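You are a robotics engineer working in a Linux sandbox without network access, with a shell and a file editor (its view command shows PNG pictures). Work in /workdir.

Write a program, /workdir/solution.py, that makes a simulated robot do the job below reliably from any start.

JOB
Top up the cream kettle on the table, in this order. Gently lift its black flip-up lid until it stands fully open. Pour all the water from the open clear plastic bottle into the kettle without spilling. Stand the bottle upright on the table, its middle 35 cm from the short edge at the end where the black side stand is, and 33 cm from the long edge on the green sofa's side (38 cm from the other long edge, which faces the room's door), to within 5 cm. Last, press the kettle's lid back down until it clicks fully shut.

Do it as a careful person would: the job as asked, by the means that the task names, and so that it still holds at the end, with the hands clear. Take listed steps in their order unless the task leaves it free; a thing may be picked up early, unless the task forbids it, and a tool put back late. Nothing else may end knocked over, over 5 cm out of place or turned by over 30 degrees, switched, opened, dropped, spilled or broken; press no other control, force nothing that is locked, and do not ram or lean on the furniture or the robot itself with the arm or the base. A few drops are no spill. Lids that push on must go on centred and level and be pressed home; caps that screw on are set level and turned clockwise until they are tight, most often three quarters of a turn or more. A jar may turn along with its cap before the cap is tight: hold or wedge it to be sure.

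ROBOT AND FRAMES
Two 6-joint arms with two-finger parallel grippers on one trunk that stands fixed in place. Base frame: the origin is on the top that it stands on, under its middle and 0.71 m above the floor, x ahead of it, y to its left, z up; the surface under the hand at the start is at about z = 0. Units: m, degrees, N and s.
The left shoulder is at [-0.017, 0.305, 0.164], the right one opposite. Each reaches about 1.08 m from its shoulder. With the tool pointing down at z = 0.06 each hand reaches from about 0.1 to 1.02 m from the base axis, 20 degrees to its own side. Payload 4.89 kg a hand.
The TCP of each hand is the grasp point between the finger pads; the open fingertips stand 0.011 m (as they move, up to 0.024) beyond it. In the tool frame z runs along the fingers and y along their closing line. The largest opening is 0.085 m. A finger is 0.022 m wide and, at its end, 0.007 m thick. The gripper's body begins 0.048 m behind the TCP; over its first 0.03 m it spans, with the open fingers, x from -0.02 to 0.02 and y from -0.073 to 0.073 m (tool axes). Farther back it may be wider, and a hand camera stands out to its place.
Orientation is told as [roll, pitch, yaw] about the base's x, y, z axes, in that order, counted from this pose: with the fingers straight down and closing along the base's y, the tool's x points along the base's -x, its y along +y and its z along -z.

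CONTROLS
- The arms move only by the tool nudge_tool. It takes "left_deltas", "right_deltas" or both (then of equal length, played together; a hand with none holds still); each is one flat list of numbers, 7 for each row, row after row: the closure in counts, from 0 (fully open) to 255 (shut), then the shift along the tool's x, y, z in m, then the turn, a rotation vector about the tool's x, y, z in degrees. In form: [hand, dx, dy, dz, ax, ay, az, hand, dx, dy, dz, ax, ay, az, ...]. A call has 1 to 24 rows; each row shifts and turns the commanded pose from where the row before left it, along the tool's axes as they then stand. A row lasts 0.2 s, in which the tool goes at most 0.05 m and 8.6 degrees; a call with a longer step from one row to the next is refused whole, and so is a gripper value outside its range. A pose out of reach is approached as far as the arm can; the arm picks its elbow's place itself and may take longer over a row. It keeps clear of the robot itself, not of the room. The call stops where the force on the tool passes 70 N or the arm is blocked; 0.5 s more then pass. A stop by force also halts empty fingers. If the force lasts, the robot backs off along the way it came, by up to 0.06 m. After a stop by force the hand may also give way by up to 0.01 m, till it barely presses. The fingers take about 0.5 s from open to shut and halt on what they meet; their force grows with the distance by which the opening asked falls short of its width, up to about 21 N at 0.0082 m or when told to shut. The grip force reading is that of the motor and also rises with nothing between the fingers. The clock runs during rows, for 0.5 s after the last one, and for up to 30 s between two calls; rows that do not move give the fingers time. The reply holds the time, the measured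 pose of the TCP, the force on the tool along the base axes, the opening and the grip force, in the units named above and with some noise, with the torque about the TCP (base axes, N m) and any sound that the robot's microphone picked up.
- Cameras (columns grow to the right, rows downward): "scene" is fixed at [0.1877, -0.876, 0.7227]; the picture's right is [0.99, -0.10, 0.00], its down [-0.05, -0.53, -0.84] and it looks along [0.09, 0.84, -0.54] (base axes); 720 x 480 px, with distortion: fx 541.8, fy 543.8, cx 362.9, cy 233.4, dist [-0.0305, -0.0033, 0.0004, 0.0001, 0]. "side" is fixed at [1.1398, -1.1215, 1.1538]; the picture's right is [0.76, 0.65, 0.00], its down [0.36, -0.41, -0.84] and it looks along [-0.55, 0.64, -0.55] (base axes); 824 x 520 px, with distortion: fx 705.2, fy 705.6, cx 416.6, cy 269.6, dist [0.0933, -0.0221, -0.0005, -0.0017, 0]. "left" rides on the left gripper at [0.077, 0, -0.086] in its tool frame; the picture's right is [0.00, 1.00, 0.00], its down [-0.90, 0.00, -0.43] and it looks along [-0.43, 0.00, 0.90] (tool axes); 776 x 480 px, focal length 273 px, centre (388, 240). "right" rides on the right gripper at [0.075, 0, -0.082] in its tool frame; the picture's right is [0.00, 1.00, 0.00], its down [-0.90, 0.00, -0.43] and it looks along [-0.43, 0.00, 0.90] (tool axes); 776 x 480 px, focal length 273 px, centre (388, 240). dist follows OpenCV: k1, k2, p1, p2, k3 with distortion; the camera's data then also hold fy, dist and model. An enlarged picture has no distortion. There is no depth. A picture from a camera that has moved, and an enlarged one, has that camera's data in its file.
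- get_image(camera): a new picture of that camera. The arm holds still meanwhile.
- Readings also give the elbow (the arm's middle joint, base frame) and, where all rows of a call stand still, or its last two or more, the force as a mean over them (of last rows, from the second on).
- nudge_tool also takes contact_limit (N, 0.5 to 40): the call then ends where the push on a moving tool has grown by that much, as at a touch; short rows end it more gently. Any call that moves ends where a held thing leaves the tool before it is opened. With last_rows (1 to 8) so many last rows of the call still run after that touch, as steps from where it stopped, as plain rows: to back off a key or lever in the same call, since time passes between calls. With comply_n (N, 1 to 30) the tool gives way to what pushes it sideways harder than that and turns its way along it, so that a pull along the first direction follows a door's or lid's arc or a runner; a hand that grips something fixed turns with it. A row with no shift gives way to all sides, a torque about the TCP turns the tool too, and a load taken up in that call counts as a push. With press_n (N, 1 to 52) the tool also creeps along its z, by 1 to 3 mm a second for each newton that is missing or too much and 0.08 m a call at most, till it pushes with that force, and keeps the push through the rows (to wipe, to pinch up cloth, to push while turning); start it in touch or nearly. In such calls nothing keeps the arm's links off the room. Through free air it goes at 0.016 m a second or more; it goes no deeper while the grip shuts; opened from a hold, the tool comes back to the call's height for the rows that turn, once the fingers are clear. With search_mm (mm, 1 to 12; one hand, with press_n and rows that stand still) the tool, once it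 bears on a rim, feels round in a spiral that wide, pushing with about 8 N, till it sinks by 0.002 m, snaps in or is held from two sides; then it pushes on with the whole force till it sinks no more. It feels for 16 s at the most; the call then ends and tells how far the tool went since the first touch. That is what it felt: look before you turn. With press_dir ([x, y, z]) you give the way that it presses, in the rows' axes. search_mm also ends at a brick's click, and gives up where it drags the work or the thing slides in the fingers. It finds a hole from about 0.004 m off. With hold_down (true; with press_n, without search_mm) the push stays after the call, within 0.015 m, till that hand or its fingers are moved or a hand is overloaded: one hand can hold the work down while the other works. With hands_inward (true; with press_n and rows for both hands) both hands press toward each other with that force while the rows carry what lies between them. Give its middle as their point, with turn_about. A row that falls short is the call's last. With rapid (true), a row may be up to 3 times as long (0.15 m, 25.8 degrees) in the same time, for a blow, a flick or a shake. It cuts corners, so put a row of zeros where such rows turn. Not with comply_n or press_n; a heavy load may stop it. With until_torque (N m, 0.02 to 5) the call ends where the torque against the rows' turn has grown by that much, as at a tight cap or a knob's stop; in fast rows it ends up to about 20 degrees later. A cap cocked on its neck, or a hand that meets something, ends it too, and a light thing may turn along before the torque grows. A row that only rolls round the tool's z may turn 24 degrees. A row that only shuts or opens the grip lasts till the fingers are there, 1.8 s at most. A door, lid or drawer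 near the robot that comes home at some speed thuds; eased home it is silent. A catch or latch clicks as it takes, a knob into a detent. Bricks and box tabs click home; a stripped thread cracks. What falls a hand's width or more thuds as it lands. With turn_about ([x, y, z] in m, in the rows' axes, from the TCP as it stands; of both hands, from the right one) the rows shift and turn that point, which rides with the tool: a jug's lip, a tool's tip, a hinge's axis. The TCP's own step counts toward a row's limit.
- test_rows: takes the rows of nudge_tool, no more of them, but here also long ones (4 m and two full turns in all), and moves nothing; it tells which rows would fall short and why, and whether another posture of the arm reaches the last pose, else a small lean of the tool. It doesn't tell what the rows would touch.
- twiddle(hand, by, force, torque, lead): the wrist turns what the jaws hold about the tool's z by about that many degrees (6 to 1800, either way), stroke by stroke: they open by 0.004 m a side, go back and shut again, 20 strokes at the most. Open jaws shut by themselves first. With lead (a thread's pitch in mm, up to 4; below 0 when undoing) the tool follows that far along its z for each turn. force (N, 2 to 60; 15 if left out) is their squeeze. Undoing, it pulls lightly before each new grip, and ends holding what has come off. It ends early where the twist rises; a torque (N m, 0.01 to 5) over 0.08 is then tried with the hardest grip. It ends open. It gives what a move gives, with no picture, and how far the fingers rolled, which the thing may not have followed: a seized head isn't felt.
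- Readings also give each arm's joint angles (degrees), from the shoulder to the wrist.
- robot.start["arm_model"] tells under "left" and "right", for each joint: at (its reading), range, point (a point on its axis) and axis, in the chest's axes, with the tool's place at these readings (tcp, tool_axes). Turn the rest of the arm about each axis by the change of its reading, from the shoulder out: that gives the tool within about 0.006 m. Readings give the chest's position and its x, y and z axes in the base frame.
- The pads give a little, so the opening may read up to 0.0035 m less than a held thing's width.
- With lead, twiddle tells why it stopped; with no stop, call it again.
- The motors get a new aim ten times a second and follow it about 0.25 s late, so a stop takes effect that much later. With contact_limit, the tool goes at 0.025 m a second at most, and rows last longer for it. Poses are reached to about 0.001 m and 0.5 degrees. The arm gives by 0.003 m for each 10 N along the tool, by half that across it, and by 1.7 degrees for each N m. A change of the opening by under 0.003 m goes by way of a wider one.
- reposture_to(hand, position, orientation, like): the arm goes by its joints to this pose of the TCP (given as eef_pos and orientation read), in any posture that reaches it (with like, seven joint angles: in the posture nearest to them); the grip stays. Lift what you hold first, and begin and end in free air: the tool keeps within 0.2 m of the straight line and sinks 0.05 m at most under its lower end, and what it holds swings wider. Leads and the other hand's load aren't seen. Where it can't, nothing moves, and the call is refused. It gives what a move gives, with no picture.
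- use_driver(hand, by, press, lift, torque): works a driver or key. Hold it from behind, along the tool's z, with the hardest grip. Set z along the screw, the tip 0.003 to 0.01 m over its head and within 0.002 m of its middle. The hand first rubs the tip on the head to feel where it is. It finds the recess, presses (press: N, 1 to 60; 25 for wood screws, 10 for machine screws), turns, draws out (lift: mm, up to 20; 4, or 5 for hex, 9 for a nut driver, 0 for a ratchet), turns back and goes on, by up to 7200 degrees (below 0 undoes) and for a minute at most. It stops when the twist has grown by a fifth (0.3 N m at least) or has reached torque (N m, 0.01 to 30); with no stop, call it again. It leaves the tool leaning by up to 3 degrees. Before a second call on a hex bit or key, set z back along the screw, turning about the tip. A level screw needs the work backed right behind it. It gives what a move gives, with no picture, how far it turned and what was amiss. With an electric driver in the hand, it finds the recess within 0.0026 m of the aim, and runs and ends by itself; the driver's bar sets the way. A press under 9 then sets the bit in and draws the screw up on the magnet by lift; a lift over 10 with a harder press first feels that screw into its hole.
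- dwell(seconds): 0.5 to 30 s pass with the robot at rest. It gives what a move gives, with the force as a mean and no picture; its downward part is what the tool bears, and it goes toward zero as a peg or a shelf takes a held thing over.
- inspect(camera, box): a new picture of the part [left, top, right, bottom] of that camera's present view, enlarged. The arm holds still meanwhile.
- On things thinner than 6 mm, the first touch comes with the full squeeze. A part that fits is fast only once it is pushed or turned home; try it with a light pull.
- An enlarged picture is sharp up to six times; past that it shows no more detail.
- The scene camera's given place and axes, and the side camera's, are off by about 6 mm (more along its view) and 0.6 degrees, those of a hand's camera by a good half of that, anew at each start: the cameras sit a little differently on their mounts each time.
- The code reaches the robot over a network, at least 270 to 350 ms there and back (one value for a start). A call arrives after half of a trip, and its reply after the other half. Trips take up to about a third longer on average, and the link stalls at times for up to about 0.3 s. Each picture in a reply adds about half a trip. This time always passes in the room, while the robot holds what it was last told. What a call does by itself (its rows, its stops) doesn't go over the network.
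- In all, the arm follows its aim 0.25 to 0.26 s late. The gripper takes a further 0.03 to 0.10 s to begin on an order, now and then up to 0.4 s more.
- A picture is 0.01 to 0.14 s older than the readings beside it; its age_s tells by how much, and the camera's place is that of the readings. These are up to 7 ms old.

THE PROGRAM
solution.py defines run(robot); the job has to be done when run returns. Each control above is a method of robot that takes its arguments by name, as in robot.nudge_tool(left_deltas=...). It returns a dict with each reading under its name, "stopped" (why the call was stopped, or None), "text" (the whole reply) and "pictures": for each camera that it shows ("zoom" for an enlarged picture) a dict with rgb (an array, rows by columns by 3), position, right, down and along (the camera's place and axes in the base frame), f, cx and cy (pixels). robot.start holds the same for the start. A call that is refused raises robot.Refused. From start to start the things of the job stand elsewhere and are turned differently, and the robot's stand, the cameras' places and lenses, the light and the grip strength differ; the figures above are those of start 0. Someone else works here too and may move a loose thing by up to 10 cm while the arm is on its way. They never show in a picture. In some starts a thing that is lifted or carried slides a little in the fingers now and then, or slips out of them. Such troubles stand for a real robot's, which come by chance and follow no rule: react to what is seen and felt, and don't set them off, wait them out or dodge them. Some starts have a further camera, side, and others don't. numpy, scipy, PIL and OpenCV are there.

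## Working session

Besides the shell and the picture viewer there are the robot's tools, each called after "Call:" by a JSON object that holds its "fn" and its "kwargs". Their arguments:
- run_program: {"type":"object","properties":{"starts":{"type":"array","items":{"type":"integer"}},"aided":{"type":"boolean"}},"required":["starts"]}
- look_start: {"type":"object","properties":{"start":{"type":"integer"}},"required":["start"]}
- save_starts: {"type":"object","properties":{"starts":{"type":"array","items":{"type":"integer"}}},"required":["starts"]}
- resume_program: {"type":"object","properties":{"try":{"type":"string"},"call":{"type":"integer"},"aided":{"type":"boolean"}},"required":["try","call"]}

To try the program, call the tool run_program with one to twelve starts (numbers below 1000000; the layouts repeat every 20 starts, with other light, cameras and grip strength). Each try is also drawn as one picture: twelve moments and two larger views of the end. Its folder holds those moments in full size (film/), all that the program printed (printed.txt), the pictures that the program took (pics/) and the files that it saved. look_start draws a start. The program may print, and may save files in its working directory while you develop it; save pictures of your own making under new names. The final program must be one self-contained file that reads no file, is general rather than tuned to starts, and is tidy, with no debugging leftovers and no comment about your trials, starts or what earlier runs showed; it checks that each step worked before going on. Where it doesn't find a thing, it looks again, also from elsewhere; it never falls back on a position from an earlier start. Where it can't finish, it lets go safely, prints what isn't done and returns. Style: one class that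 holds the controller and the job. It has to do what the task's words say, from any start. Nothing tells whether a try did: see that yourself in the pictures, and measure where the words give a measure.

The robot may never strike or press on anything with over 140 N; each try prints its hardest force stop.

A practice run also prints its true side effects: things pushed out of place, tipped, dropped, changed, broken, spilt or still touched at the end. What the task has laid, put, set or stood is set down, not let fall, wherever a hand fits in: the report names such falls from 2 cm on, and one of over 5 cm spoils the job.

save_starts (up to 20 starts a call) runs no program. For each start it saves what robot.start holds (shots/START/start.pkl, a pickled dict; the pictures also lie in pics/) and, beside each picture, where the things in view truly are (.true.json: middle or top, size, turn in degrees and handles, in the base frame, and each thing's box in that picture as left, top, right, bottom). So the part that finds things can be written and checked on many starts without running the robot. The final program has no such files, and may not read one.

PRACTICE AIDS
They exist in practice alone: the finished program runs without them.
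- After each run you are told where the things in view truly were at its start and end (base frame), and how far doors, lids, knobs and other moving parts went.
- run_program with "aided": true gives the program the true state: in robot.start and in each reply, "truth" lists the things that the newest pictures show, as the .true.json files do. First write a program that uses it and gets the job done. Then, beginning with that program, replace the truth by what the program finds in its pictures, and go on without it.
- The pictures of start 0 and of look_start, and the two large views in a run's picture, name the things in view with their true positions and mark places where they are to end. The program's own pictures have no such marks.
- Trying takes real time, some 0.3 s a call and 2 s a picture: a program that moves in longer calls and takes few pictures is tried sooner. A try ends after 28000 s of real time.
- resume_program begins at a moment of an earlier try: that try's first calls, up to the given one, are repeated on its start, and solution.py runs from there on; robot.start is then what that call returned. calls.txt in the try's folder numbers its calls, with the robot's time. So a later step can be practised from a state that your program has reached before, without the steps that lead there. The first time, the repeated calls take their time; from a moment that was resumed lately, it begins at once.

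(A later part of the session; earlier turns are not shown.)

```bash
cd /workdir && cat src/p1_geom.py src/p2_vision.py
```

```text
"""Top up the kettle: lift its lid, pour the bottle into it, stand the bottle at its place, shut the lid.

Lengths are in metres, angles in degrees, poses are 4 x 4 matrices in the base frame.
"""
import cv2
import numpy as np
from scipy.spatial.distance import cdist
from scipy.spatial.transform import Rotation

X, Y, Z = np.eye(3)

# The right arm; the left one is its mirror image.
OTHER = {'left': 'right', 'right': 'left'}
MIRROR = {'left': np.array([1., -1., 1.]), 'right': np.ones(3)}
ARM_BASE = np.array([0.06, -0.42, 0.164])
UPPER_ARM, FOREARM, WRIST_OFFSET, WRIST, TOOL = 0.425, 0.392, 0.134, 0.1, 0.242
SHOULDER_END, SHOULDER_RADIUS = 0.157, 0.061
JOINT_LOW = np.array([-100., -70., 16., -60., 20., -170.])
JOINT_HIGH = np.array([130., 100., 156., 265., 160., 170.])
JOINT_WEIGHT = np.array([1.0, 1.0, 0.8, 0.5, 0.4, 0.25])
FOLDED = np.array([-15., 48., 33., 90.])
HAND_DOWN = np.diag([-1., 1., -1., 1.])
HAND_CAMERA = np.array([0.077, 0., -0.086])
GRIPPER_ROW = 395  # from this row down, a hand's camera shows its own gripper
FULL_OPENING = 0.085
MARGIN = 0.02

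# The kettle: origin at the middle of its foot, x toward its handle.
RIM_HEIGHT, LID_RADIUS = 0.197, 0.059
HINGE = np.array([0.061, 0., 0.199])
KNOB = np.array([-0.0135, 0., 0.222])
KNOB_WIDTH, KNOB_DEPTH = 0.024, 0.015
LID_OPEN = 82.
KETTLE_BULK = [((0, 0, 0), (0, 0, 0.06), 0.079), ((0, 0, 0.06), (0, 0, 0.11), 0.075), ((0, 0, 0.11), (0, 0, 0.155), 0.0695),
               ((0, 0, 0.155), (0, 0, RIM_HEIGHT), 0.0645), ((-0.056, 0, 0.165), (-0.056, 0, RIM_HEIGHT), 0.026),
               ((0.124, 0, 0.035), (0.122, 0, 0.19), 0.015), ((0.06, 0, 0.18), (0.122, 0, 0.18), 0.013),
               ((0.07, 0, 0.053), (0.124, 0, 0.053), 0.013), ((0.048, -0.087, 0), (0.048, -0.087, 0.035), 0.027)]
LID_BULK = [((0, 0, 0.192), (0, 0, 0.208), LID_RADIUS), ((KNOB[0], 0, 0.208), (KNOB[0], 0, 0.229), 0.013)]

# The bottle: origin at the middle of its foot.
BOTTLE_HEIGHT, BOTTLE_RADIUS, MOUTH_RADIUS = 0.213, 0.032, 0.012
BOTTLE_BULK = [(0., 0.15, BOTTLE_RADIUS + 0.002), (0.15, BOTTLE_HEIGHT, 0.024)]
GRASP_HEIGHT, GRASP_SLOPES, GRIPPED_WIDTH, CARRY_HEIGHT = 0.08, (12., 24.), 0.059, 0.035

# The table: origin at the corner between the sofa's side and the side stand's end.
TABLE_OUTLINE = np.array([[0., 0.], [0.53, 0.], [0.708, 0.153], [0.708, 1.38], [0.53, 1.533], [0., 1.533]])
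GOAL_ON_TABLE = np.array([0.33, 0.35, 0.])

# A pour: the bottle's tilt, its lip's distance before the kettle's middle, and the lip's height.
POUR = np.array([[0, 0.140, 0.330], [20, 0.095, 0.315], [40, 0.050, 0.295], [55, 0.024, 0.278], [70, 0.020, 0.256],
                 [80, 0.020, 0.243], [90, 0.020, 0.232], [105, 0.018, 0.222], [122, 0.016, 0.218]])
DRY_TILT, LAST_TILT = 55, 122

# The share of a thing's outline that pictures have to bear out for it to count as seen.
SEEN = 0.27


def require(condition, trouble):
    """Ends the present step with this trouble unless the condition holds."""
    if not condition:
        raise RuntimeError(trouble)


def shift(x=0., y=0., z=0.):
    """Poses that shift by these amounts; the arguments broadcast."""
    offset = np.stack(np.broadcast_arrays(x, y, z), -1)
    pose = np.tile(np.eye(4), offset.shape[:-1] + (1, 1))
    pose[..., :3, 3] = offset
    return pose


def spin(axis, degrees):
    """Poses that turn about an axis by these angles."""
    angle = np.radians(np.asarray(degrees, float))[..., None, None]
    cross = np.cross(np.eye(3), axis)
    pose = np.tile(np.eye(4), angle.shape[:-2] + (1, 1))
    pose[..., :3, :3] += np.sin(angle) * cross + (1 - np.cos(angle)) * cross @ cross
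    return pose


def standing(x, y, yaw=0.):
    """The pose of a thing that stands on the table."""
    return shift(x, y) @ spin(Z, yaw)


def apply(pose, points):
    """Points given in a pose's axes, in the base frame."""
    points = np.asarray(points, float)
    moved = np.atleast_2d(points) @ np.swapaxes(pose[..., :3, :3], -1, -2) + pose[..., None, :3, 3]
    return moved[..., 0, :] if points.ndim == 1 else moved


def unit(vectors):
    return vectors / np.maximum(np.linalg.norm(vectors, axis=-1, keepdims=True), 1e-12)


def wrap(degrees, low=-180.):
    return (degrees - low) % 360. + low


def combinations(*values):
    """Every combination of the values, as one flat array for each argument."""
    return [grid.ravel() for grid in np.meshgrid(*values, indexing='ij')]


def lid_pose(angle):
    """What opening the lid by this angle does to its points, in the kettle's axes."""
    return shift(*HINGE) @ spin(Y, angle) @ shift(*-HINGE)


def knob_grasp(angle, lean, roll):
    """The tool on the knob in the kettle's axes: closing along the hinge, leaning toward the handle."""
    knob = np.moveaxis(apply(lid_pose(angle), KNOB), -1, 0)
    return shift(*knob) @ spin(Y, lean) @ HAND_DOWN @ spin(Z, roll) @ shift(z=-KNOB_DEPTH)


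def bottle_grasp(slope):
    """The tool on the bottle in the bottle's axes: pointing along x and this much down, camera on top."""
    return shift(z=GRASP_HEIGHT) @ spin(Y, 90. + slope) @ spin(Z, 180.) @ shift(z=-0.003)


def pouring(tilt, twist):
    """The bottle's poses in a pour along +x over the origin, turned by twist about its own axis."""
    before, height = (np.interp(tilt, POUR[:, 0], column) for column in POUR.T[1:])
    return shift(-before, 0., height) @ spin(Y, tilt) @ shift(-MOUTH_RADIUS, 0., -BOTTLE_HEIGHT) @ spin(Z, twist)


def arm_chain(joints):
    """The right arm's elbow, forearm end, wrist centre, and the axes that the links lie along."""
    q = np.radians(joints)[..., None]
    out = np.cos(q[:, 0]) * X + np.sin(q[:, 0]) * Y
    across = np.cross(Z, out)
    forearm, hand = q[:, 1] + q[:, 2], q[:, 1] + q[:, 2] - q[:, 3]
    elbow = ARM_BASE + UPPER_ARM * (np.sin(q[:, 1]) * out + np.cos(q[:, 1]) * Z)
    end = elbow + FOREARM * (np.sin(forearm) * out + np.cos(forearm) * Z)
    link = np.cos(hand) * out - np.sin(hand) * Z
    tool_z = np.cos(q[:, 4]) * across - np.sin(q[:, 4]) * np.cross(link, across)
    tool_x = -np.cos(q[:, 5]) * link - np.sin(q[:, 5]) * np.cross(tool_z, link)
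    return elbow, end, end + WRIST_OFFSET * across + WRIST * link, across, link, tool_x, tool_z


def forward(hand, joints):
    """The tool's poses at these rows of joint angles."""
    _, _, wrist, _, _, tool_x, tool_z = (v * MIRROR[hand] for v in arm_chain(np.atleast_2d(joints)))
    pose = shift(*(wrist + TOOL * tool_z).T)
    pose[:, :3, :3] = np.stack([tool_x, np.cross(tool_z, tool_x), tool_z], -1)
    return pose


def inverse(hand, poses):
    """Joint angles for these tool poses, elbow up and wrist unflipped; NaN where there are none."""
    tool_x, tool_z, tip = (poses[..., :3, i] * MIRROR[hand] for i in (0, 2, 3))
    wrist = tip - TOOL * tool_z - ARM_BASE
    dot = lambda a, b: np.sum(a * b, -1)
    with np.errstate(invalid='ignore', divide='ignore'):
        q1 = np.arctan2(wrist[..., 1], wrist[..., 0]) - np.arcsin(WRIST_OFFSET / np.hypot(wrist[..., 0], wrist[..., 1]))
        out = np.cos(q1)[..., None] * X + np.sin(q1)[..., None] * Y
        q5 = np.arccos(dot(tool_z, np.cross(Z, out)))
        pitch = np.arctan2(-dot(tool_z, out), -tool_z[..., 2])
        link = np.cos(pitch)[..., None] * out - np.sin(pitch)[..., None] * Z
        reach, height = dot(wrist - WRIST * link, out), (wrist - WRIST * link)[..., 2]
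        q3 = np.arccos((reach ** 2 + height ** 2 - UPPER_ARM ** 2 - FOREARM ** 2) / (2 * UPPER_ARM * FOREARM))
        q2 = np.arctan2(reach, height) - np.arctan2(FOREARM * np.sin(q3), UPPER_ARM + FOREARM * np.cos(q3))
        q6 = np.arctan2(-dot(tool_x, np.cross(tool_z, link)), -dot(tool_x, link))
        joints = np.degrees(np.stack([q1, q2, q3, q2 + q3 - pitch, q5, q6], -1))
        joints = wrap(joints, (JOINT_LOW + JOINT_HIGH) / 2 - 180.)
        joints[~np.all((joints >= JOINT_LOW) & (joints <= JOINT_HIGH), -1)] = np.nan
    return joints


def stiffness(joints):
    """By how many degrees the elbow or the wrist comes too near to straight for easy steering."""
    return np.maximum(42. - np.nan_to_num(np.minimum(joints[..., 2], joints[..., 4])), 0.)


def arm_balls(hand, joints, opening, load=None):
    """Balls that wrap the arm: centres for each row of joint angles, radii, and the part each belongs to.

    load is the pose of a held bottle in the tool's axes.
    """
    joints = np.atleast_2d(joints)
    elbow, end, wrist, across, link, _, tool_z = arm_chain(joints)
    base, up = np.broadcast_to(ARM_BASE, elbow.shape), np.broadcast_to(Z, elbow.shape)
    links = [('base', base, up, (-0.14, -0.09, -0.04, 0.015), 0.065),
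             ('shoulder', base, across, (0.07, 0.115, SHOULDER_END), SHOULDER_RADIUS),
             ('upper', base + 0.138 * across, elbow - base, np.linspace(0.09, 0.9, 10), 0.054),
             ('elbow', elbow, across, (0.01, 0.08, 0.15), 0.064),
             ('forearm', elbow + 0.007 * across, end - elbow, np.linspace(0.17, 0.9, 8), 0.045),
             ('wrist 1', end, across, (-0.012, 0.04, 0.09), 0.046),
             ('wrist 2', wrist, link, (-0.115, -0.06), 0.046),
             ('wrist 3', wrist, tool_z, (-0.015, 0.03, 0.075), 0.046)]
    balls = [(part, (origin + along * way) * MIRROR[hand], radius)
             for part, origin, way, places, radius in links for along in places]
    on_tool = [('hand', (0., 0., -0.125), 0.044), ('hand', (0., 0., -0.085), 0.042),
               ('hand', (0.08, 0., -0.095), 0.026), ('hand', (0.05, 0., -0.11), 0.015),
               ('hand', (-0.04, 0., -0.093), 0.028)]
    for side in (-1, 1):
        on_tool += [('hand', (0., side * 0.052, -0.078), 0.022), ('hand', (0., side * (0.014 + opening / 2), -0.04), 0.022),
                    ('hand', (0., side * (0.005 + opening / 2), -0.012), 0.014),
                    ('hand', (0., side * (0.004 + opening / 2), 0.008), 0.014)]
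    if load is not None:
        on_tool += [('load', apply(load, height * Z), radius) for height, radius in
                    ((0.018, 0.037), (0.052, 0.036), (0.086, 0.036), (0.12, 0.035), (0.15, 0.028), (0.175, 0.02), (0.2, 0.017))]
    tool = forward(hand, joints)
    balls += [(part, apply(tool, point), radius) for part, point, radius in on_tool]
    parts, centres, radii = zip(*balls)
    return np.stack(centres, 1), np.array(radii), np.array(parts)


def cylinder_distance(points, start, end, radius):
    """How far the points lie outside a cylinder."""
    start, end = np.asarray(start), np.asarray(end)
    length = np.linalg.norm(end - start)
    offset = points - (start + end) / 2
    along = offset @ ((end - start) / length)
    radial = np.sqrt(np.maximum(np.einsum('...i,...i', offset, offset) - along ** 2, 0.)) - radius
    axial = np.abs(along) - length / 2
    return np.hypot(np.maximum(radial, 0.), np.maximum(axial, 0.)) + np.minimum(np.maximum(radial, axial), 0.)


def find_route(start, goal, low, high, weight, gaps, rng):
    """A short free path between two states, as closely spaced states; None if none is found.

    A random tree grows from each end till the two meet; then the path is straightened.
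    Only near an end that is itself tight may the gap be less than the margin.
    """
    ends = np.array([start, goal])
    least = np.array([gaps(end[None])[0] for end in ends]) - 0.002

    def is_free(states):
        return gaps(states) > np.minimum((least + 0.0004 * cdist(states * weight, ends * weight)).min(1), MARGIN + 0.005)

    def line(a, b):
        return np.linspace(a, b, int(np.linalg.norm((b - a) * weight) / 1.5) + 2)

    def grow(tree, toward):
        nearest = min(tree, key=lambda path: np.linalg.norm((path[-1] - toward) * weight))
        states = line(nearest[-1], toward)
        blocked = np.flatnonzero(~is_free(states))
        reached = states[1:max(blocked[0] - 1, 0)] if len(blocked) else states[1:]
        if len(reached):
            tree.append(np.vstack([nearest, reached]))
        return len(reached) > 0, len(blocked) == 0

    def connect():
        trees = [start[None]], [goal[None]]
        for attempt in range(500):
            own, far = trees[attempt % 2], trees[1 - attempt % 2]
            toward = own[rng.integers(len(own))][-1] + rng.normal(size=len(start)) * 18. / weight
            if grow(own, np.clip(toward, low, high))[0] and grow(far, own[-1][-1])[1]:
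                return straighten(np.vstack([trees[0][-1], trees[1][-1][-2::-1]]))
        return None

    def straighten(path):
        for _ in range(70):
            first, last = np.sort(rng.choice(len(path), 2, replace=False))
            cut = line(path[first], path[last])
            if len(cut) < last - first + 1 and is_free(cut).all():
                path = np.vstack([path[:first], cut, path[last + 1:]])
        return path

    if least[0] < -0.03 or least[1] < 0.:
        return None
    if is_free(line(start, goal)).all():
        return line(start, goal)
    path = connect()
    return path if path is None else min((way for way in (path, connect(), connect()) if way is not None), key=len)


def eased_rows(poses, step, turn):
    """Rows of shifts and turns that lead through the poses, in calls that start and end softly."""
    def difference(a, b):
        relative = np.linalg.inv(a) @ b
        return relative[:, :3, 3], Rotation.from_matrix(relative[:, :3, :3]).as_rotvec(degrees=True)

    shifts, turns = difference(poses[:-1], poses[1:])
    effort = np.maximum(np.linalg.norm(shifts, axis=1) / step, np.linalg.norm(turns, axis=1) / turn) + 1e-6
    marks = np.concatenate([[0.], np.cumsum(effort)])
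    calls = int(marks[-1] / 20) + 1
    count = int(marks[-1] / calls) + 4
    speeds = np.minimum(1., np.minimum(np.arange(1, count + 1), np.arange(count, 0, -1)) / 3)
    stops = np.concatenate([[0.], np.cumsum(np.tile(speeds, calls))])
    place = np.interp(stops / stops[-1] * marks[-1], marks, np.arange(len(poses)))
    index = np.minimum(place.astype(int), len(poses) - 2)
    share = (place - index)[:, None]
    between = shift(*(share * shifts[index]).T)
    between[:, :3, :3] = Rotation.from_rotvec(share * turns[index], degrees=True).as_matrix()
    samples = poses[index] @ between
    return np.split(np.hstack(difference(samples[:-1], samples[1:])), calls)


def prepared(picture, doubt=0.5):
    """A picture as the matching needs it: the camera's data, their doubt in pixels, and the directions of its edges."""
    shades = cv2.GaussianBlur(np.sqrt(picture['rgb'].astype(np.float32) + 4.), (0, 0), 0.8)
    across, down = (cv2.Sobel(shades, cv2.CV_32F, *order, scale=1 / 8) for order in ((1, 0), (0, 1)))
    strength = np.sqrt(np.sum(across ** 2 + down ** 2, -1))
    scale = (strength + 1e-6) * (cv2.dilate(strength, np.ones((5, 5))) + 0.12)
    edges = np.dstack([np.sum(across ** 2 - down ** 2, -1), np.sum(2 * across * down, -1)]) / scale[..., None]
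    return dict(position=np.array(picture['position'], float), edges=edges, rgb=picture['rgb'], blurred={}, doubt=doubt,
                axes=np.array([picture[name] for name in ('right', 'down', 'along')], float),
                focal=np.array([picture['f'], picture.get('fy', picture['f'])]), dist=picture.get('dist', (0., 0.)),
                centre=np.array([picture['cx'], picture['cy']]) - 0.5, screen=np.full(strength.shape, 9., np.float32))


def project(view, local):
    """The pixels at which points in the camera's axes show."""
    flat = local[..., :2] / np.maximum(local[..., 2:], 1e-3)
    square = np.minimum(np.sum(flat ** 2, -1, keepdims=True), 2.)
    return (flat * (1 + square * (view['dist'][0] + square * view['dist'][1])) * view['focal'] + view['centre']).astype(np.float32)


def strokes(line, radii=0., facing=(0., 0., 0.), weight=1., spacing=0.008):
    """Rows for the edges along a line of points: the line itself or, with radii, both sides of the body round it.

    A row holds a point, the line's direction, radius, flare, side, weight, and the way it has to face to be seen.
    """
    line = np.asarray(line, float)
    table = np.column_stack([line, np.broadcast_to(radii, len(line)), np.broadcast_to(facing, line.shape)])
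    marks = np.concatenate([[0.], np.cumsum(np.linalg.norm(np.diff(line, axis=0), axis=1))])
    count = max(round(marks[-1] / spacing), 1)
    stops = np.linspace(0., marks[-1], 4 * count + 1)
    table = np.column_stack([np.interp(stops, marks, column) for column in table.T])
    middle, change = table[2::4], table[3::4] - table[1::4]
    flare = change[:, 3] / np.linalg.norm(change[:, :3], axis=1)
    return np.vstack([np.column_stack([middle[:, :3], unit(change[:, :3]), middle[:, 3], flare, np.full(count, side),
                                       np.full(count, weight), middle[:, 4:]]) for side in ((-1, 1) if np.any(radii) else (1,))])


def hoop(radius, height, x=0., arc=(0., 360.), lift=None, **options):
    """Strokes along a level circle; with lift only the half shows whose outside, raised by so much, faces the camera."""
    ways = apply(spin(Z, np.linspace(*arc, 49)), X)
    return strokes((x, 0., height) + radius * ways, facing=0 * ways if lift is None else ways + lift * Z, **options)


def turned(profile, x=0., **options):
    """Strokes along both sides of an upright round body with these heights and radii."""
    heights, radii = np.transpose(profile)
    return strokes(x * X + heights[:, None] * Z, radii, **options)


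def outline(view, shape, poses):
    """Where a shape's edges lie at these poses: points in the camera's axes, their normals, and weights."""
    rotation = (view['axes'] @ poses[:, :3, :3]).transpose(0, 2, 1).astype(np.float32)
    origin = ((poses[:, None, :3, 3] - view['position']) @ view['axes'].T).astype(np.float32)
    shape = shape.astype(np.float32)
    centre, along, facing = shape[:, :3] @ rotation + origin, shape[:, 3:6] @ rotation, shape[:, 10:] @ rotation
    radius, flare, side = shape[:, 6:7], shape[:, 7:8], shape[:, 8:9]
    dot = lambda a, b: np.einsum('...i,...i', a, b)[..., None]
    height = -dot(centre, along)
    toward = -centre - height * along
    distance = np.sqrt(dot(toward, toward)) + 1e-9
    cosine = np.clip((radius + flare * height) / distance, -1., 1.)
    out = (cosine * toward + side * np.sqrt(1 - cosine ** 2) * np.cross(along, toward)) / distance
    seen = (np.abs(cosine) < 0.97) & (dot(facing, centre) <= 0.)
    length = distance / np.sqrt(dot(centre, centre))
    return centre + radius * out, out - flare * along, (seen * length)[..., 0] * shape[:, 9]


def behind_lid(view, points, lids):
    """Which of these points, given in the camera's axes, the lid hides at each of its poses."""
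    centre = ((apply(lids, HINGE * Z) - view['position']) @ view['axes'].T)[:, None].astype(np.float32)
    normal = (lids[:, :3, 2] @ view['axes'].T)[..., None].astype(np.float32)
    share = (centre @ normal) / (points @ normal + 1e-9)
    return (share[..., 0] < 0.98) & (np.sum((share * points - centre) ** 2, -1) < (LID_RADIUS - 0.003) ** 2)


def agreement(view, shape, poses, slack, lids=None):
    """How much of a shape's outline lies on edges of a picture, and how much of it is in view, for each pose."""
    points, normals, weights = outline(view, shape, poses)
    if lids is not None:
        weights = weights * ~behind_lid(view, points, lids)
    pixels = project(view, points)
    level = round(2 * np.log2(max(slack * view['focal'][0] / max(np.median(points[:, ::8, 2]), 0.1), view['doubt'])))
    if level not in view['blurred']:
        sigma = 2 ** (level / 2)
        blurred = cv2.GaussianBlur(view['edges'], (0, 0), sigma) * np.hypot(1., sigma / 1.1)
        view['blurred'][level] = blurred / np.maximum(np.linalg.norm(blurred, axis=-1, keepdims=True), 1.)
    edges = cv2.remap(view['blurred'][level], pixels, None, cv2.INTER_LINEAR)
    weights = weights * (points[..., 2] > 0.02) * (cv2.remap(view['screen'], pixels, None, cv2.INTER_NEAREST) > points[..., 2])
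    across, down = normals[..., 0], normals[..., 1]
    fit = (edges[..., 0] * (across ** 2 - down ** 2) + edges[..., 1] * 2 * across * down) / (across ** 2 + down ** 2 + 1e-9)
    return np.sum(fit * weights, 1), np.sum(weights, 1)


def climb(score, start, steps):
    """The best state near a start, by steps along each of its values and their pairs, halved twice."""
    state, steps = np.array(start, float), np.array(steps, float)
    moves = np.transpose(combinations(*[(0, -1, 1)] * len(steps)))
    moves = moves[np.abs(moves).sum(1) <= 2]
    for size in (1., 0.5, 0.25):
        for _ in range(12):
            best = np.argmax(score(state + size * steps * moves))
            if best == 0:
                break
            state += size * steps * moves[best]
    return state


FINGERTIPS = np.vstack([strokes(np.multiply(line, (1, side, 1)), spacing=0.002) for side in (-1, 1) for line in (
    [(-0.011, 0.0427, -0.02), (-0.011, 0.0427, 0.004)], [(-0.006, 0.0427, 0.011), (0.006, 0.0427, 0.011)],
    [(0.01, 0.044, 0.009), (0.01, 0.049, 0.009)], [(0.011, 0.045, -0.0265), (0.011, 0.049, -0.0265)])])


def mount_error(view, tool):
    """How far a hand's camera is from its given place, in its own axes, told by where the open fingers show."""
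    def score(offsets, slack=0.):
        return np.divide(*agreement(view, FINGERTIPS, tool @ shift(*offsets.T), slack))

    offsets = 0.0015 * np.transpose(combinations(range(-7, 8), range(-6, 7), range(-11, 12)))
    offset = climb(score, offsets[np.argmax(score(offsets, 0.001))], [0.001] * 3)
    return -view['axes'] @ tool[:3, :3] @ offset if score(offset[None])[0] > 0.55 else None


def hide(view, centres, radii):
    """Notes, for each pixel, how far off the nearest of these balls is: what lies behind it can't be seen."""
    height, width = view['screen'].shape
    pixels = np.stack(np.meshgrid(np.arange(1.5, width, 4.), np.arange(1.5, height, 4.)), -1)
    rays = unit(np.dstack([(pixels - view['centre']) / view['focal'], np.ones(pixels.shape[:2])])).astype(np.float32)
    local = ((centres - view['position']) @ view['axes'].T).astype(np.float32)
    beyond = np.sum(local ** 2, -1) - radii ** 2
    along = rays @ local.T
    nearest = np.where((beyond > 2e-4) & (along > np.sqrt(np.abs(beyond))), along, 9.).min(-1) * rays[..., 2]
    view['screen'] = np.minimum(view['screen'], cv2.resize(nearest, (width, height), interpolation=cv2.INTER_NEAREST))


def match(views, parts, slack, lids=None):
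    """The share of an outline that the pictures bear out, for each row of poses; parts are pairs of shape and poses."""
    batches = [slice(first, first + 2000) for first in range(0, len(parts[0][1]), 2000)]
    found, seen = np.hstack([np.sum([agreement(view, shape, poses[batch], slack, lids if lids is None else lids[batch])
                                     for view in views for shape, poses in parts], 0) for batch in batches])
    return found / (seen + 0.25 * np.sqrt(len(views)) * sum(shape[:, 9].sum() for shape, _ in parts))


def peaks(states, scores, count, apart):
    """The best-scoring states that lie this far apart."""
    scores, best = scores.copy(), []
    for _ in range(count):
        best.append(states[np.argmax(scores)])
        scores[np.all(np.abs(states - best[-1]) <= apart, 1)] = -1.
    return best


KETTLE_BODY = np.vstack([turned([(0.025, 0.0785), (0.08, 0.073), (0.135, 0.0665), (0.185, 0.0615)], spacing=0.016),
                         hoop(0.079, 0.017, lift=0.1, spacing=0.016), hoop(0.0595, RIM_HEIGHT, spacing=0.016)])
KETTLE = np.vstack([turned([(0.025, 0.0785), (0.08, 0.073), (0.135, 0.0665), (0.185, 0.0615)]),
                    hoop(0.079, 0.017, lift=0.1), hoop(0.0595, RIM_HEIGHT, arc=(-135., 135.)),
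                    strokes([(-0.041, -0.0435, 0.1965), (-0.0575, -0.025, 0.1965), (-0.082, -0.005, 0.1955), (-0.082, 0.005, 0.1955),
                             (-0.0575, 0.025, 0.1965), (-0.041, 0.0435, 0.1965)], weight=1.5),
                    strokes([(0.07, 0., 0.18), (0.104, 0., 0.18), (0.116, 0., 0.172), (0.121, 0., 0.155), (0.1275, 0., 0.07),
                             (0.122, 0., 0.057), (0.11, 0., 0.053), (0.085, 0., 0.053)], 0.011)])
LID = np.vstack([hoop(LID_RADIUS, 0.1995, arc=(-135., 135.)), strokes([(-0.043, -0.036, 0.2005), (-0.043, 0.036, 0.2005)], weight=1.5),
                 hoop(0.0115, 0.221, KNOB[0], spacing=0.006)])
BOTTLE = np.vstack([turned([(0.008, 0.032), (0.066, 0.0325), (0.112, 0.0325), (0.136, 0.0318), (0.188, 0.0125)], spacing=0.006),
                    hoop(0.0305, 0.002, lift=0., spacing=0.006), hoop(0.0325, 0.0665, lift=0., spacing=0.005),
                    hoop(0.0325, 0.1113, spacing=0.005), hoop(0.0155, 0.2005, spacing=0.005)])
HELD_BOTTLE = np.vstack([turned([(0.112, 0.032), (0.136, 0.031), (0.188, 0.012)], spacing=0.004),
                         hoop(0.032, 0.1115, spacing=0.004, weight=1.5), hoop(0.032, 0.064, spacing=0.005),
                         hoop(0.0155, 0.2005, spacing=0.005)])
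TABLE = strokes(np.pad(TABLE_OUTLINE[[0, 1, 2, 3, 4, 5, 0]], ((0, 0), (0, 1))), spacing=0.03)


def best_fit(score, starts, stages):
    """The best state that climbing from these starts leads to, and its score; a stage is a slack and its steps."""
    states = np.array(starts, float)
    for slack, steps in stages:
        states = np.array([climb(lambda near: score(near, slack), state, steps) for state in states])
        scores = score(states, slack)
        states = states[np.argsort(-scores)[:4]]
    return states[0], scores.max()


def places_in(region, step):
    return np.transpose(combinations(*(np.arange(low, high + step / 2, step) for low, high in zip(*region))))


def fit_table(views):
    """The table's place and turn, and how well the pictures bear them out."""
    def score(states, slack):
        return match(views, [(TABLE, standing(*states.T))], slack)

    states = np.transpose(combinations(np.arange(-0.4, 0.01, 0.016), np.arange(-1.1, -0.45, 0.016), np.arange(-8., 8.1, 2.)))
    starts = peaks(states, score(states, 0.012), 5, (0.04, 0.04, 4.))
    return best_fit(score, starts, [(0.01, (0.01, 0.01, 1.)), (0.003, (0.004, 0.004, 0.4))])


def fit_kettle(views, region, slack, expected):
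    """The kettle's place in a region, its turn and its lid's angle, and how well the pictures bear them out."""
    def score(states, slack):
        poses, angles = standing(*states.T[:3]), np.clip(states[:, 3], 0., LID_OPEN)
        lids = poses @ lid_pose(angles)
        return match(views, [(KETTLE, poses), (LID, lids)], slack, lids) - 0.0005 * np.abs(angles - expected[3])

    places, starts = places_in(region, 0.007), [expected]
    for place in peaks(places, match(views, [(KETTLE_BODY, standing(*places.T))], 0.004), 6, 0.02):
        states = np.transpose(combinations(*place, np.arange(0., 360., 6.), np.linspace(0., LID_OPEN, 5)))
        starts += peaks(states, score(states, 0.004), 2, (1., 1., 20., 25.))
    return best_fit(score, starts, [(0.003, (0.004, 0.004, 3., 4.)), (slack, (0.0015, 0.0015, 1.5, 2.))])


def fit_bottle(views, region, slack):
    """Where in a region the bottle stands, and how well the pictures bear that out."""
    def score(places, slack, shape=BOTTLE):
        return match(views, [(shape, standing(*places.T))], slack)

    places = places_in(region, 0.006)
    starts = peaks(places, score(places, 0.003, BOTTLE[::2]), 8, 0.015)
    return best_fit(score, starts, [(0.002, (0.003, 0.003)), (slack, (0.0015, 0.0015))])


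def fit_load(view, tool, load):
    """The held bottle's pose in the tool's axes, and its score: it can slide and swing between the pads.

    Of two fits that are about as good, the one nearer to its last pose counts.
    """
    def loads(states):
        return shift(states[..., 0], 0., states[..., 1]) @ spin(Y, states[..., 2]) @ load

    def score(states, slack):
        return match([view], [(HELD_BOTTLE, tool @ loads(states))], slack) - np.linalg.norm(states * (3., 3., 0.008), axis=-1)

    states = np.transpose(combinations(np.arange(-0.039, 0.04, 0.003), np.arange(-0.021, 0.022, 0.003), np.arange(-12., 13., 2.)))
    starts = peaks(states, score(states, 0.0015), 6, (0.005, 0.005, 4.))
    state, quality = best_fit(score, [np.zeros(3), *starts], [(0.001, (0.002, 0.002, 1.5)), (0.0005, (0.001, 0.001, 1.))])
    return loads(state), quality
```

```bash
cd /workdir && cat src/p3_class.py
```

```text
class KettleJob:
    """Drives the two arms, keeps what is known of the room, and does the job."""

    def __init__(self, robot):
        self.robot = robot
        self.state = robot.start
        self.cameras = list(robot.start['pictures'])
        self.rng = np.random.default_rng(0)
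        self.opening = dict.fromkeys(OTHER, FULL_OPENING)
        self.aim = {hand: self.pose(hand) for hand in OTHER}
        self.mount = dict.fromkeys(OTHER)
        self.load = dict.fromkeys(OTHER)
        self.table = self.kettle = self.bottle = self.taken_from = None
        self.lid = self.tare = self.full_weight = 0.
        self.opened = self.poured = self.clicked = self.shut = self.cleared = False
        self.setbacks = 0

    # ---- Readings and moves

    def pose(self, hand):
        pose = shift(*self.state[hand + '_eef_pos'])
        pose[:3, :3] = Rotation.from_euler('xyz', self.state[hand + '_orientation'], degrees=True).as_matrix()
        return pose @ HAND_DOWN

    def joints(self, hand):
        return np.delete(self.state[hand + '_joint angles'], 2)

    def width(self, hand):
        return self.state[hand + '_width']

    def nudge(self, hand, rows, **options):
        """Plays rows of shifts and turns with the present grip; tells whether the call was stopped."""
        closure = round(255 * (1 - self.opening[hand] / FULL_OPENING))
        flat = [float(value) for row in rows for value in (closure, *row)]
        self.state = self.robot.nudge_tool(**{hand + '_deltas': flat}, **options)
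        self.clicked |= any('heard' in line and 'click' in line for line in self.state['text'].splitlines())
        return bool(self.state['stopped'])

    def grip(self, hand, opening):
        """Asks for this opening and gives the width that the fingers come to."""
        self.opening[hand] = opening
        self.nudge(hand, np.zeros((3, 6)))
        return self.width(hand)

    def glide(self, hand, poses, step=0.03, turn=6., touching=False, **options):
        """Leads the tool through the poses; tells whether it was stopped on the way.

        While it touches something the arm gives a little, so the way then starts at the last aim.
        """
        start = self.aim[hand] if touching else self.pose(hand)
        poses = np.concatenate([[start], np.reshape(poses, (-1, 4, 4))])
        for rows in eased_rows(poses, step, turn):
            if self.nudge(hand, rows, **options):
                self.aim[hand] = self.pose(hand)
                return True
        self.aim[hand] = poses[-1]
        return False

    def move(self, hand, poses, **pace):
        """A glide through free air, which has to arrive."""
        require(not self.glide(hand, poses, **pace), f'the {hand} hand was stopped: {self.state["stopped"]}')
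        require(np.linalg.norm((self.pose(hand) - self.aim[hand])[:3, 3]) < 0.015, f'the {hand} hand did not arrive')

    def weight(self, hand):
        """What the resting hand bears."""
        self.state = self.robot.dwell(seconds=1.5)
        return self.tare - self.state[hand + '_mean force'][2]

    # ---- Keeping clear

    def obstacles(self, laden=False):
        """Cylinders round the things that are known, by name; the bottle is none to the arm that carries it."""
        things = {'mast': [((-0.02, -0.015, 0.), (-0.02, -0.015, 0.1), 0.075),
                           ((-0.03, -0.015, 0.1), (-0.2, -0.015, 0.85), 0.022),
                           ((-0.16, -0.015, 0.76), (-0.16, -0.015, 0.95), 0.1)]}
        if self.table is not None:
            table, kettle = standing(*self.table), standing(*self.kettle)
            lid = kettle @ lid_pose(self.lid)
            things['sundries'] = [(apply(table, (0., y, 0.04)), apply(table, (0.55, y, 0.04)), 0.1) for y in (-0.12, -0.26, 1.46)]
            things['kettle'] = [(apply(kettle, a), apply(kettle, b), radius) for a, b, radius in KETTLE_BULK]
            things['lid'] = [(apply(lid, a), apply(lid, b), radius) for a, b, radius in LID_BULK]
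        if self.bottle is not None and not laden:
            things['bottle'] = [((*self.bottle, low), (*self.bottle, high), radius) for low, high, radius in BOTTLE_BULK]
        return things

    def swing_range(self, hand, things):
        """How far the first joint can turn each way before the shoulder, which sticks out low, meets something."""
        limits = []
        for end in (JOINT_LOW[0], JOINT_HIGH[0]):
            angles = np.linspace(self.joints(hand)[0], end, 80)
            shoulder = (ARM_BASE + apply(spin(Z, angles), SHOULDER_END * Y)) * MIRROR[hand]
            gaps = np.min([cylinder_distance(shoulder, *cylinder) for name in ('kettle', 'lid', 'bottle')
                           for cylinder in things.get(name, ())] + [np.ones(80)], 0) - SHOULDER_RADIUS
            blocked = np.flatnonzero((np.diff(gaps) < 0.) & (gaps[1:] < 0.007))
            limits.append(angles[blocked[0]] if len(blocked) else end)
        return limits[0] - 0.5, limits[1] + 0.5

    def clearance(self, hand, joints, touch=(), load=None, other=None, opening=FULL_OPENING):
        """The least gap round the arm for each row of joint angles; -1 where a row is out of reach.

        touch names what the hand itself may come near; other are postures of the other arm, if not its present one.
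        """
        joints = np.asarray(joints)
        things = self.obstacles(laden=load is not None)
        low, high = self.swing_range(hand, things)
        valid = (joints[..., 0] >= low) & (joints[..., 0] <= high)
        far = OTHER[hand]
        far_centres, far_radii, _ = arm_balls(far, self.joints(far) if other is None else other, FULL_OPENING, self.load[far])
        far_radii = np.tile(far_radii, len(far_centres))
        found = []
        for chunk in np.array_split(joints[valid], valid.sum() * len(far_centres) // 1500 + 1):
            centres, radii, parts = arm_balls(hand, chunk, opening, load)
            among = lambda *names: np.isin(parts, names)
            gap = np.where(among('base', 'load'), 1., centres[..., 2])
            for name, cylinders in things.items():
                checked = ~among('base', 'shoulder', 'hand') if name in touch else ~among('base', 'shoulder')
                for cylinder in cylinders:
                    gap = np.where(checked, np.minimum(gap, cylinder_distance(centres, *cylinder)), gap)
            to_other = cdist(centres.reshape(-1, 3), far_centres.reshape(-1, 3)) - far_radii - 0.02
            least = (np.minimum(gap, to_other.min(1).reshape(gap.shape)) - radii).min(1)
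            for outer, inner in ((among('wrist 2', 'wrist 3', 'hand', 'load'), among('base', 'shoulder', 'upper')),
                                 (among('hand', 'load'), among('elbow', 'forearm', 'wrist 1'))):
                apart = np.linalg.norm(centres[:, outer, None] - centres[:, None, inner], axis=-1)
                least = np.minimum(least, (apart - radii[outer, None] - radii[inner]).min((1, 2)))
            _, _, wrist, across, *_ = arm_chain(chunk)
            ahead = np.sum((wrist - ARM_BASE) * np.cross(across, Z), -1)
            found.append(np.minimum(least, ahead - 0.07))
        gaps = np.full(valid.shape, -1.)
        gaps[valid] = np.concatenate(found)
        return gaps

    def judge(self, hand, poses, **setting):
        """Joint angles and least gap for each row of poses; a row that the arm can't run smoothly gets -1."""
        joints = inverse(hand, poses)
        joints[~(np.abs(np.diff(joints, axis=-2)) < 70.).all((-1, -2))] = np.nan
        return joints, self.clearance(hand, joints, **setting).min(-1)

    def free_part(self, hand, poses, gap, **setting):
        """These poses up to the first that leaves less than the gap; the very first one always counts."""
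        free = self.clearance(hand, inverse(hand, poses[1:]), **setting) > gap
        return poses[:1 + np.cumprod(free).sum()]

    def folded(self, hand):
        """The posture that keeps an arm high and out of the way without swinging its shoulder."""
        joints = self.joints(hand)
        return np.array([joints[0], *FOLDED, np.clip(joints[5], -160., 160.)])

    def travel(self, hand, goals):
        """Takes the empty hand to the first of these postures that it finds a way to; tells whether there was one."""
        for goal in np.reshape(goals, (-1, 6))[:4]:
            if np.abs(goal - self.joints(hand)).max() < 1.:
                return True
            path = find_route(self.joints(hand), goal, JOINT_LOW, JOINT_HIGH, JOINT_WEIGHT,
                              lambda joints: self.clearance(hand, joints), self.rng)
            if path is not None:
                self.move(hand, forward(hand, path[1:]), step=0.035, turn=7.5)
                return True
        return False

    def fold(self, hand):
        """Takes an arm out of the way: up, and if the other arm is there, also aside."""
        postures = self.folded(hand) + np.outer((0., -20., 20., -40.), np.eye(6)[0])
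        require(self.travel(hand, postures), f'there is no free way to fold the {hand} arm')

    def back_off(self, hand, distance):
        """Opens the fingers and draws the hand back along them, as far as the way is free."""
        self.grip(hand, FULL_OPENING)
        poses = self.pose(hand) @ shift(z=np.linspace(0., -distance, 13))
        self.move(hand, self.free_part(hand, poses, 0.002, touch=('bottle', 'kettle', 'lid')), step=0.015)

    # ---- Choosing how to reach

    def effort(self, hand, joints):
        """How far these postures are from the arm's present one."""
        return np.nan_to_num(np.linalg.norm((joints - self.joints(hand)) * JOINT_WEIGHT, axis=-1), nan=1e3)

    def viewpoints(self, hand, target, other):
        """Postures from which the hand's camera sees a point past these postures of the other arm, the handiest first.

        After setbacks chance has a say, so that the next look is from elsewhere.
        """
        distance, slant, side, roll = combinations((0.3, 0.4), (20., 35., 50.), np.arange(0, 360, 30), np.arange(0, 360, 30))
        poses = (shift(*target) @ spin(Z, side) @ spin(Y, slant) @ shift(z=distance) @ HAND_DOWN @ spin(Z, roll)
                 @ spin(Y, 12.) @ shift(*-HAND_CAMERA))
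        joints = inverse(hand, poses)
        gaps = self.clearance(hand, joints, other=other)
        sight = np.asarray(target) + np.linspace(0.2, 1., 12)[:, None, None] * (apply(poses, HAND_CAMERA) - target)
        centres, radii, _ = arm_balls(OTHER[hand], other, FULL_OPENING)
        past = [(cdist(sight.reshape(-1, 3), arm) - radii).min(1).reshape(12, -1).min(0) for arm in centres]
        cost = (self.effort(hand, joints) + 0.5 * slant + 200 * distance - 1500 * np.minimum(gaps, 0.04)
                - 2500 * np.minimum(past, 0.07).mean(0) + self.rng.uniform(0., 60. * min(self.setbacks, 2), len(gaps)))
        return joints[[i for i in np.argsort(cost) if gaps[i] > MARGIN]]

    def plan_lid(self):
        """Ways to swing the lid by its knob, the best first: hand, leans at shut and at open, and roll."""
        angles = np.array([0., 0., 20., 40., 60., LID_OPEN, LID_OPEN])
        backs = shift(z=[-0.09, 0., 0., 0., 0., 0., -0.09])
        ways = []
        for hand in OTHER:
            for rank, leans in enumerate(((0., 45.), (0., 30.), (15., 50.), (-15., 20.), (0., 15.), (-25., 10.))):
                for roll in (0., 180.):
                    poses = self.knob_pose((hand, leans, roll), angles) @ backs
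                    joints, gap = self.judge(hand, poses, touch=('lid', 'kettle'), other=self.folded(OTHER[hand]), opening=0.05)
                    if gap > MARGIN / 2:
                        effort = self.effort(hand, joints[-1 if self.lid > LID_OPEN / 2 else 0])
                        ways.append((25 * rank + 0.2 * effort - 4000 * min(gap, 0.035), hand, leans, roll))
        return [way[1:] for way in sorted(ways)]

    def plan_stand(self, hand, place, grasp):
        """Ways to take or leave the bottle at a place, the best first: cost and heading."""
        headings = np.arange(0., 360., 7.5)
        tool = (standing(*place, headings) @ grasp)[:, None]
        other = self.folded(OTHER[hand])
        kept, self.bottle = self.bottle, place
        joints, empty = self.judge(hand, tool @ shift(z=[-0.12, -0.06, 0.]), touch=('bottle',), other=other)
        self.bottle = kept
        _, laden = self.judge(hand, shift(z=[0., CARRY_HEIGHT]) @ tool, load=np.linalg.inv(grasp), other=other)
        gaps = np.minimum(empty, laden + 0.007)
        cost = 2000 * np.maximum(0.035 - gaps, 0.) + stiffness(joints).max(-1) + 0.1 * np.abs(headings - 180.)
        return [(cost[i], headings[i]) for i in np.argsort(cost) if gaps[i] > 0.6 * MARGIN]

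    def plan_carry(self, hand, goal):
        """The upright bottle's poses on a free way to a goal, low where there is room; or None."""
        grasp = np.linalg.inv(self.load[hand])

        def poses(states):
            return shift(*states.T[:3]) @ spin(Z, states.T[3])

        def gaps(states):
            joints = inverse(hand, poses(states) @ grasp)
            joints[1:][~(np.abs(np.diff(joints, axis=0)) < 20.).all(1)] = np.nan
            return self.clearance(hand, joints, load=self.load[hand])

        ends = [np.array([*pose[:2, 3], max(pose[2, 3], CARRY_HEIGHT), wrap(np.degrees(np.arctan2(pose[1, 0], pose[0, 0])), 0.)])
                for pose in (self.pose(hand) @ self.load[hand], goal)]
        low, high = (0.1, max(self.table[1] + 0.1, -0.7), CARRY_HEIGHT, 0.), (self.table[0] + 0.68, 0.5, 0.3, 360.)
        path = find_route(*ends, low, high, np.array([150., 150., 250., 0.4]), gaps, self.rng)
        return None if path is None else poses(path)

    def pour_poses(self, heading, twist, tilt):
        """The bottle's poses in a pour along a heading, over the part of the kettle's mouth that the lid leaves free."""
        return standing(*apply(standing(*self.kettle), -0.003 * X)[:2], heading) @ pouring(tilt, twist)

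    def plan_pour(self, hand, grasp):
        """Ways to pour with a grasp, the best first: cost and the bottle's pose at each degree of tilt.

        Heading and twist may change by a notch from one tilt to the next; the heading only before water runs.
        """
        notches = np.arange(0., 360., 15.)
        setting = dict(load=np.linalg.inv(grasp), other=self.folded(OTHER[hand]), opening=2 * BOTTLE_RADIUS)
        joints = inverse(hand, self.pour_poses(notches[:, None, None], notches[:, None], POUR[:, 0]) @ grasp)
        gaps = self.clearance(hand, joints, **setting)
        cost = 1500 * np.maximum(0.018 - gaps, 0.) + 0.3 * stiffness(joints) + 3 * np.cos(np.radians(notches[:, None])) ** 2
        cost[gaps < 0.55 * MARGIN] = np.inf
        total, choices = cost[..., 0], []
        if self.load[hand] is not None:
            total = total + 0.25 * self.effort(hand, joints[:, :, 0])
        for level in range(1, len(POUR)):
            steps = [(a, b) for a in (0, -1, 1) for b in (0, -1, 1) if a == 0 or POUR[level, 0] <= DRY_TILT]
            totals = []
            for step in steps:
                jump = np.abs(np.roll(joints[:, :, level - 1], step, (0, 1)) - joints[:, :, level]).max(-1)
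                totals.append(np.roll(total, step, (0, 1)) + 5 * np.abs(step).sum() + np.where(jump < 60., 0.05 * jump, np.inf))
            total = np.min(totals, 0) + cost[..., level]
            choices.append(np.array(steps)[np.argmin(totals, 0)])
        ways, tilts = [], np.arange(LAST_TILT + 1)
        for end in np.argsort(total, None)[:12]:
            if np.isfinite(total.flat[end]):
                cells = [np.array(np.unravel_index(end, total.shape))]
                for choice in reversed(choices):
                    cells.insert(0, cells[0] - choice[tuple(cells[0] % len(notches))])
                poses = self.pour_poses(*(np.interp(tilts, POUR[:, 0], 15. * angles) for angles in np.transpose(cells)), tilts)
                if self.judge(hand, poses @ grasp, **setting)[1] > 0.45 * MARGIN:
                    ways.append((total.flat[end], poses))
        return ways

    def choose_grasp(self, places, pours=None):
        """The best hand and slope that serve at all these places, and for pouring if its costs are given; or None."""
        ways = []
        for hand in OTHER:
            for slope in GRASP_SLOPES:
                if pours is None or (hand, slope) in pours:
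                    stands = [self.plan_stand(hand, place, bottle_grasp(slope)) for place in places]
                    if all(stands):
                        cost = sum(way[0][0] for way in stands) + (pours[hand, slope] if pours else 0.)
                        ways.append((cost + slope, hand, slope))
        return min(ways)[1:] if ways else None

    def goal(self):
        return apply(standing(*self.table), GOAL_ON_TABLE)[:2]

    def spare_places(self):
        """Places on the table where the bottle could change hands, those between the arms first."""
        places = np.transpose(combinations((0.42, 0.34, 0.5), (-0.1, 0., -0.2, 0.1, -0.3, 0.2, -0.4)))
        return [place for place in sorted(places, key=lambda place: abs(place[1] + 0.08) + abs(place[0] - 0.42))
                if np.linalg.norm(place - self.kettle[:2]) > 0.22 and place[0] < self.table[0] + 0.63]
```

```bash
cd /workdir && cat src/p4_look.py src/dev_log.py
```

```text
    # ---- Looking

    def picture(self, camera):
        return self.robot.get_image(camera=camera)['pictures'][camera]

    def view(self, camera, picture=None, screened=True):
        """A picture made ready for matching: a hand's camera at its true place, and what the arms hide left out."""
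        view = prepared(picture or self.picture(camera), 0.5 if camera in OTHER else 2.)
        if camera in OTHER:
            if self.mount[camera] is None and self.width(camera) > FULL_OPENING - 0.001:
                self.mount[camera] = mount_error(view, self.pose(camera))
            if self.mount[camera] is not None:
                view['position'] += self.mount[camera] @ view['axes']
        for hand in OTHER if screened else ():
            centres, radii, _ = arm_balls(hand, self.joints(hand), self.width(hand), self.load[hand])
            hide(view, centres[0], radii)
        return view

    def turn_wrist(self, hand, lean, turn):
        """Points the hand forward by lean and sideways by turn, as far as there is room; the arm stays where it is."""
        start = self.pose(hand) @ shift(z=-TOOL)
        goal = spin(Z, turn) @ spin(Y, lean) @ HAND_DOWN
        change = Rotation.from_matrix(start[:3, :3].T @ goal[:3, :3]).as_rotvec(degrees=True)
        poses = start @ spin(unit(change), np.linspace(0., np.linalg.norm(change), 16)) @ shift(z=TOOL)
        high = np.cumprod(poses[:, 2, 3] >= min(poses[0, 2, 3], 0.36)).sum()
        self.move(hand, self.free_part(hand, poses[:high], MARGIN))

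    def survey(self):
        """Finds the table, the kettle and the bottle. Only the wrists turn for it: a shoulder could hit what is not yet found."""
        earlier = [self.view(camera, picture) for camera, picture in self.state['pictures'].items()]
        for attempt, (lean, turn) in enumerate(((32., 0.), (0., 60.), (-25., 0.), (0., -60.), (15., 0.))):
            for hand in OTHER:
                self.turn_wrist(hand, lean, turn)
            latest = [self.view(camera) for camera in self.cameras]
            views, earlier = earlier + latest, latest
            table, table_score = fit_table(views)
            top = table[:2] + 0.025, table[:2] + TABLE_OUTLINE.max(0) - 0.025
            kettle, kettle_score = fit_kettle(views, top, 0.0015, (*np.mean(top, 0), 0., self.lid))
            bottle, bottle_score = fit_bottle(views, top, 0.0015)
            if min(table_score - 0.06, kettle_score - 0.06, bottle_score) > SEEN - 0.015 * attempt:
                self.table, self.bottle = table, bottle
                return self.note_kettle(kettle)
        raise RuntimeError('the table, the kettle and the bottle were not all found')

    def note_kettle(self, found):
        """Takes a fit over; a lid that looks nearly open or nearly shut is taken to be at that stop."""
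        self.kettle = found[:3]
        self.lid = LID_OPEN if found[3] > LID_OPEN - 8. else 0. if found[3] < 4. else found[3]

    def sight_kettle(self, hand, reach):
        """The kettle's place, turn and lid angle as a hand's camera sees them round its last place; or None."""
        region = self.kettle[:2] - reach, self.kettle[:2] + reach
        found, score = fit_kettle([self.view(hand)], region, 0.0008, (*self.kettle, self.lid))
        return found if score > SEEN else None

    def see_kettle(self, hand, reach=0.02):
        """Looks for the kettle round its last place; tells whether it is there."""
        found = self.sight_kettle(hand, reach)
        if found is not None:
            self.note_kettle(found)
        return found is not None

    def watch_kettle(self, hand):
        """Makes sure that the kettle is not seen to have moved; tells whether it is seen at all."""
        found = self.sight_kettle(hand, 0.12)
        require(found is None or np.linalg.norm(found[:2] - self.kettle[:2]) < 0.012, 'the kettle has been moved')
        return found is not None

    def see_bottle(self, hand, reach=0.02):
        """Looks for the standing bottle round its last place; tells whether it is there."""
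        place, score = fit_bottle([self.view(hand)], (self.bottle - reach, self.bottle + reach), 0.0008)
        if score > SEEN:
            self.bottle = place
        return score > SEEN

    def see_load(self, hand):
        """Looks how the bottle sits in the fingers; tells whether it still does."""
        view = self.view(hand, screened=False)
        view['screen'][GRIPPER_ROW:] = 0.
        load, score = fit_load(view, self.pose(hand), self.load[hand])
        held = abs(self.width(hand) - GRIPPED_WIDTH) < 0.008 and score > 0.6 * SEEN
        if held:
            self.load[hand] = load
        return held

    def search(self, see, target):
        """Looks for a thing round a point: from where the hands are, then from other sides, then all over the table."""
        hands = sorted(OTHER, key=lambda hand: np.linalg.norm(self.pose(hand)[:3, 3] - target))
        if any(see(hand, 0.13) for hand in hands):
            return
        for hand in 2 * hands:
            self.fold(OTHER[hand])
            if self.travel(hand, self.viewpoints(hand, target, self.joints(OTHER[hand]))) and see(hand, 0.13):
                return
        for hand in hands:
            self.fold(hand)
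        self.survey()

    def find_kettle(self):
        self.search(self.see_kettle, (*self.kettle[:2], RIM_HEIGHT))

    def find_bottle(self):
        self.search(self.see_bottle, (*self.bottle, BOTTLE_HEIGHT / 2))


import pickle, traceback, builtins, time
TR=open('trace.txt','w'); np.set_printoptions(precision=4,suppress=True,linewidth=200)
def say(*a): builtins.print(*a,file=TR,flush=True)
def print(*a): say('PRINT',*a); builtins.print(*a)
def _wrap(name):
    f=globals()[name]
    def g(*a,**k):
        r=f(*a,**k)
        if name=='fit_load': L=r[0]; say('   ',name,(L[:3,3]*1e3).round(1),round(np.degrees(np.arctan2(-L[2,2],L[0,2])),1),round(r[1],2))
        elif name=='mount_error': say('   ',name,r)
        elif name=='find_route': say('   ',name,None if r is None else len(r))
        else: say('   ',name,r[0],round(r[1],2))
        return r
    globals()[name]=g
for _n in('fit_load','fit_kettle','fit_bottle','fit_table','mount_error','find_route'): _wrap(_n)
class Dev(KettleJob):
    log=[]; T={}
    def upd(s):
        t=s.state.get('truth') or []
        s.T.update({u['name']:u for u in t})
    def picture(s,cam):
        r=s.robot.get_image(camera=cam); s.T.update({u['name']:u for u in r.get('truth') or []}); return r['pictures'][cam]
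    def view(s,cam,picture=None,screened=True):
        s.upd(); p=picture or s.picture(cam); q=dict(p); q['png']=cv2.imencode('.png',q.pop('rgb'))[1]
        import sys; tag=sys._getframe(1).f_code.co_name
        s.log.append(dict(tag=tag,cam=cam,pic=q,T=dict(s.T),state={k:v for k,v in s.state.items() if k not in('pictures','text','truth')},load=dict(s.load),known=(s.table,s.kettle,s.lid,s.bottle),mount=dict(s.mount)))
        say('  pic',len(s.log)-1,cam,tag); return super().view(cam,p,screened)
    def nudge(s,hand,rows,**o):
        r=super().nudge(hand,rows,**o); s.upd(); T=s.T; b=T.get('water bottle',{})
        say(' ',s.state['time_s'],hand[0],len(rows),(s.state['stopped'] or '')[:150],s.state[hand+'_eef_pos'],s.state[hand+'_force'],s.state[hand+'_width'],*(('lid',T.get('kettle lid',{}).get('now'),'k',T.get('kettle',{}).get('centre'),'b',b.get('centre'),b.get('tilt')) if T else()),[l for l in s.state['text'].splitlines() if not l.startswith(('left','right','chest','time_s','stopped','head'))] or '')
        return r
    def weight(s,h): w=super().weight(h); say('    weight',round(w,2)); return w
    def attempt(s,action):
        def g():
            try: action()
            except RuntimeError: say(''.join(traceback.format_exc().splitlines(True)[-9:])); raise
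        say('STEP',action.__name__,s.state['time_s'],round(time.process_time())); return super().attempt(g)
    def choose_grasp(s,*a): r=super().choose_grasp(*a); say('    choose_grasp',a[0],r); return r
def run(robot):
    j=Dev(robot)
    try: j.run()
    except Exception: traceback.print_exc(file=TR); builtins.print(traceback.format_exc()[-300:])
    say('END',j.state['time_s'],round(time.process_time()),'goal',j.table is not None and j.goal()); pickle.dump(j.log,open('log.pkl','wb'))
```

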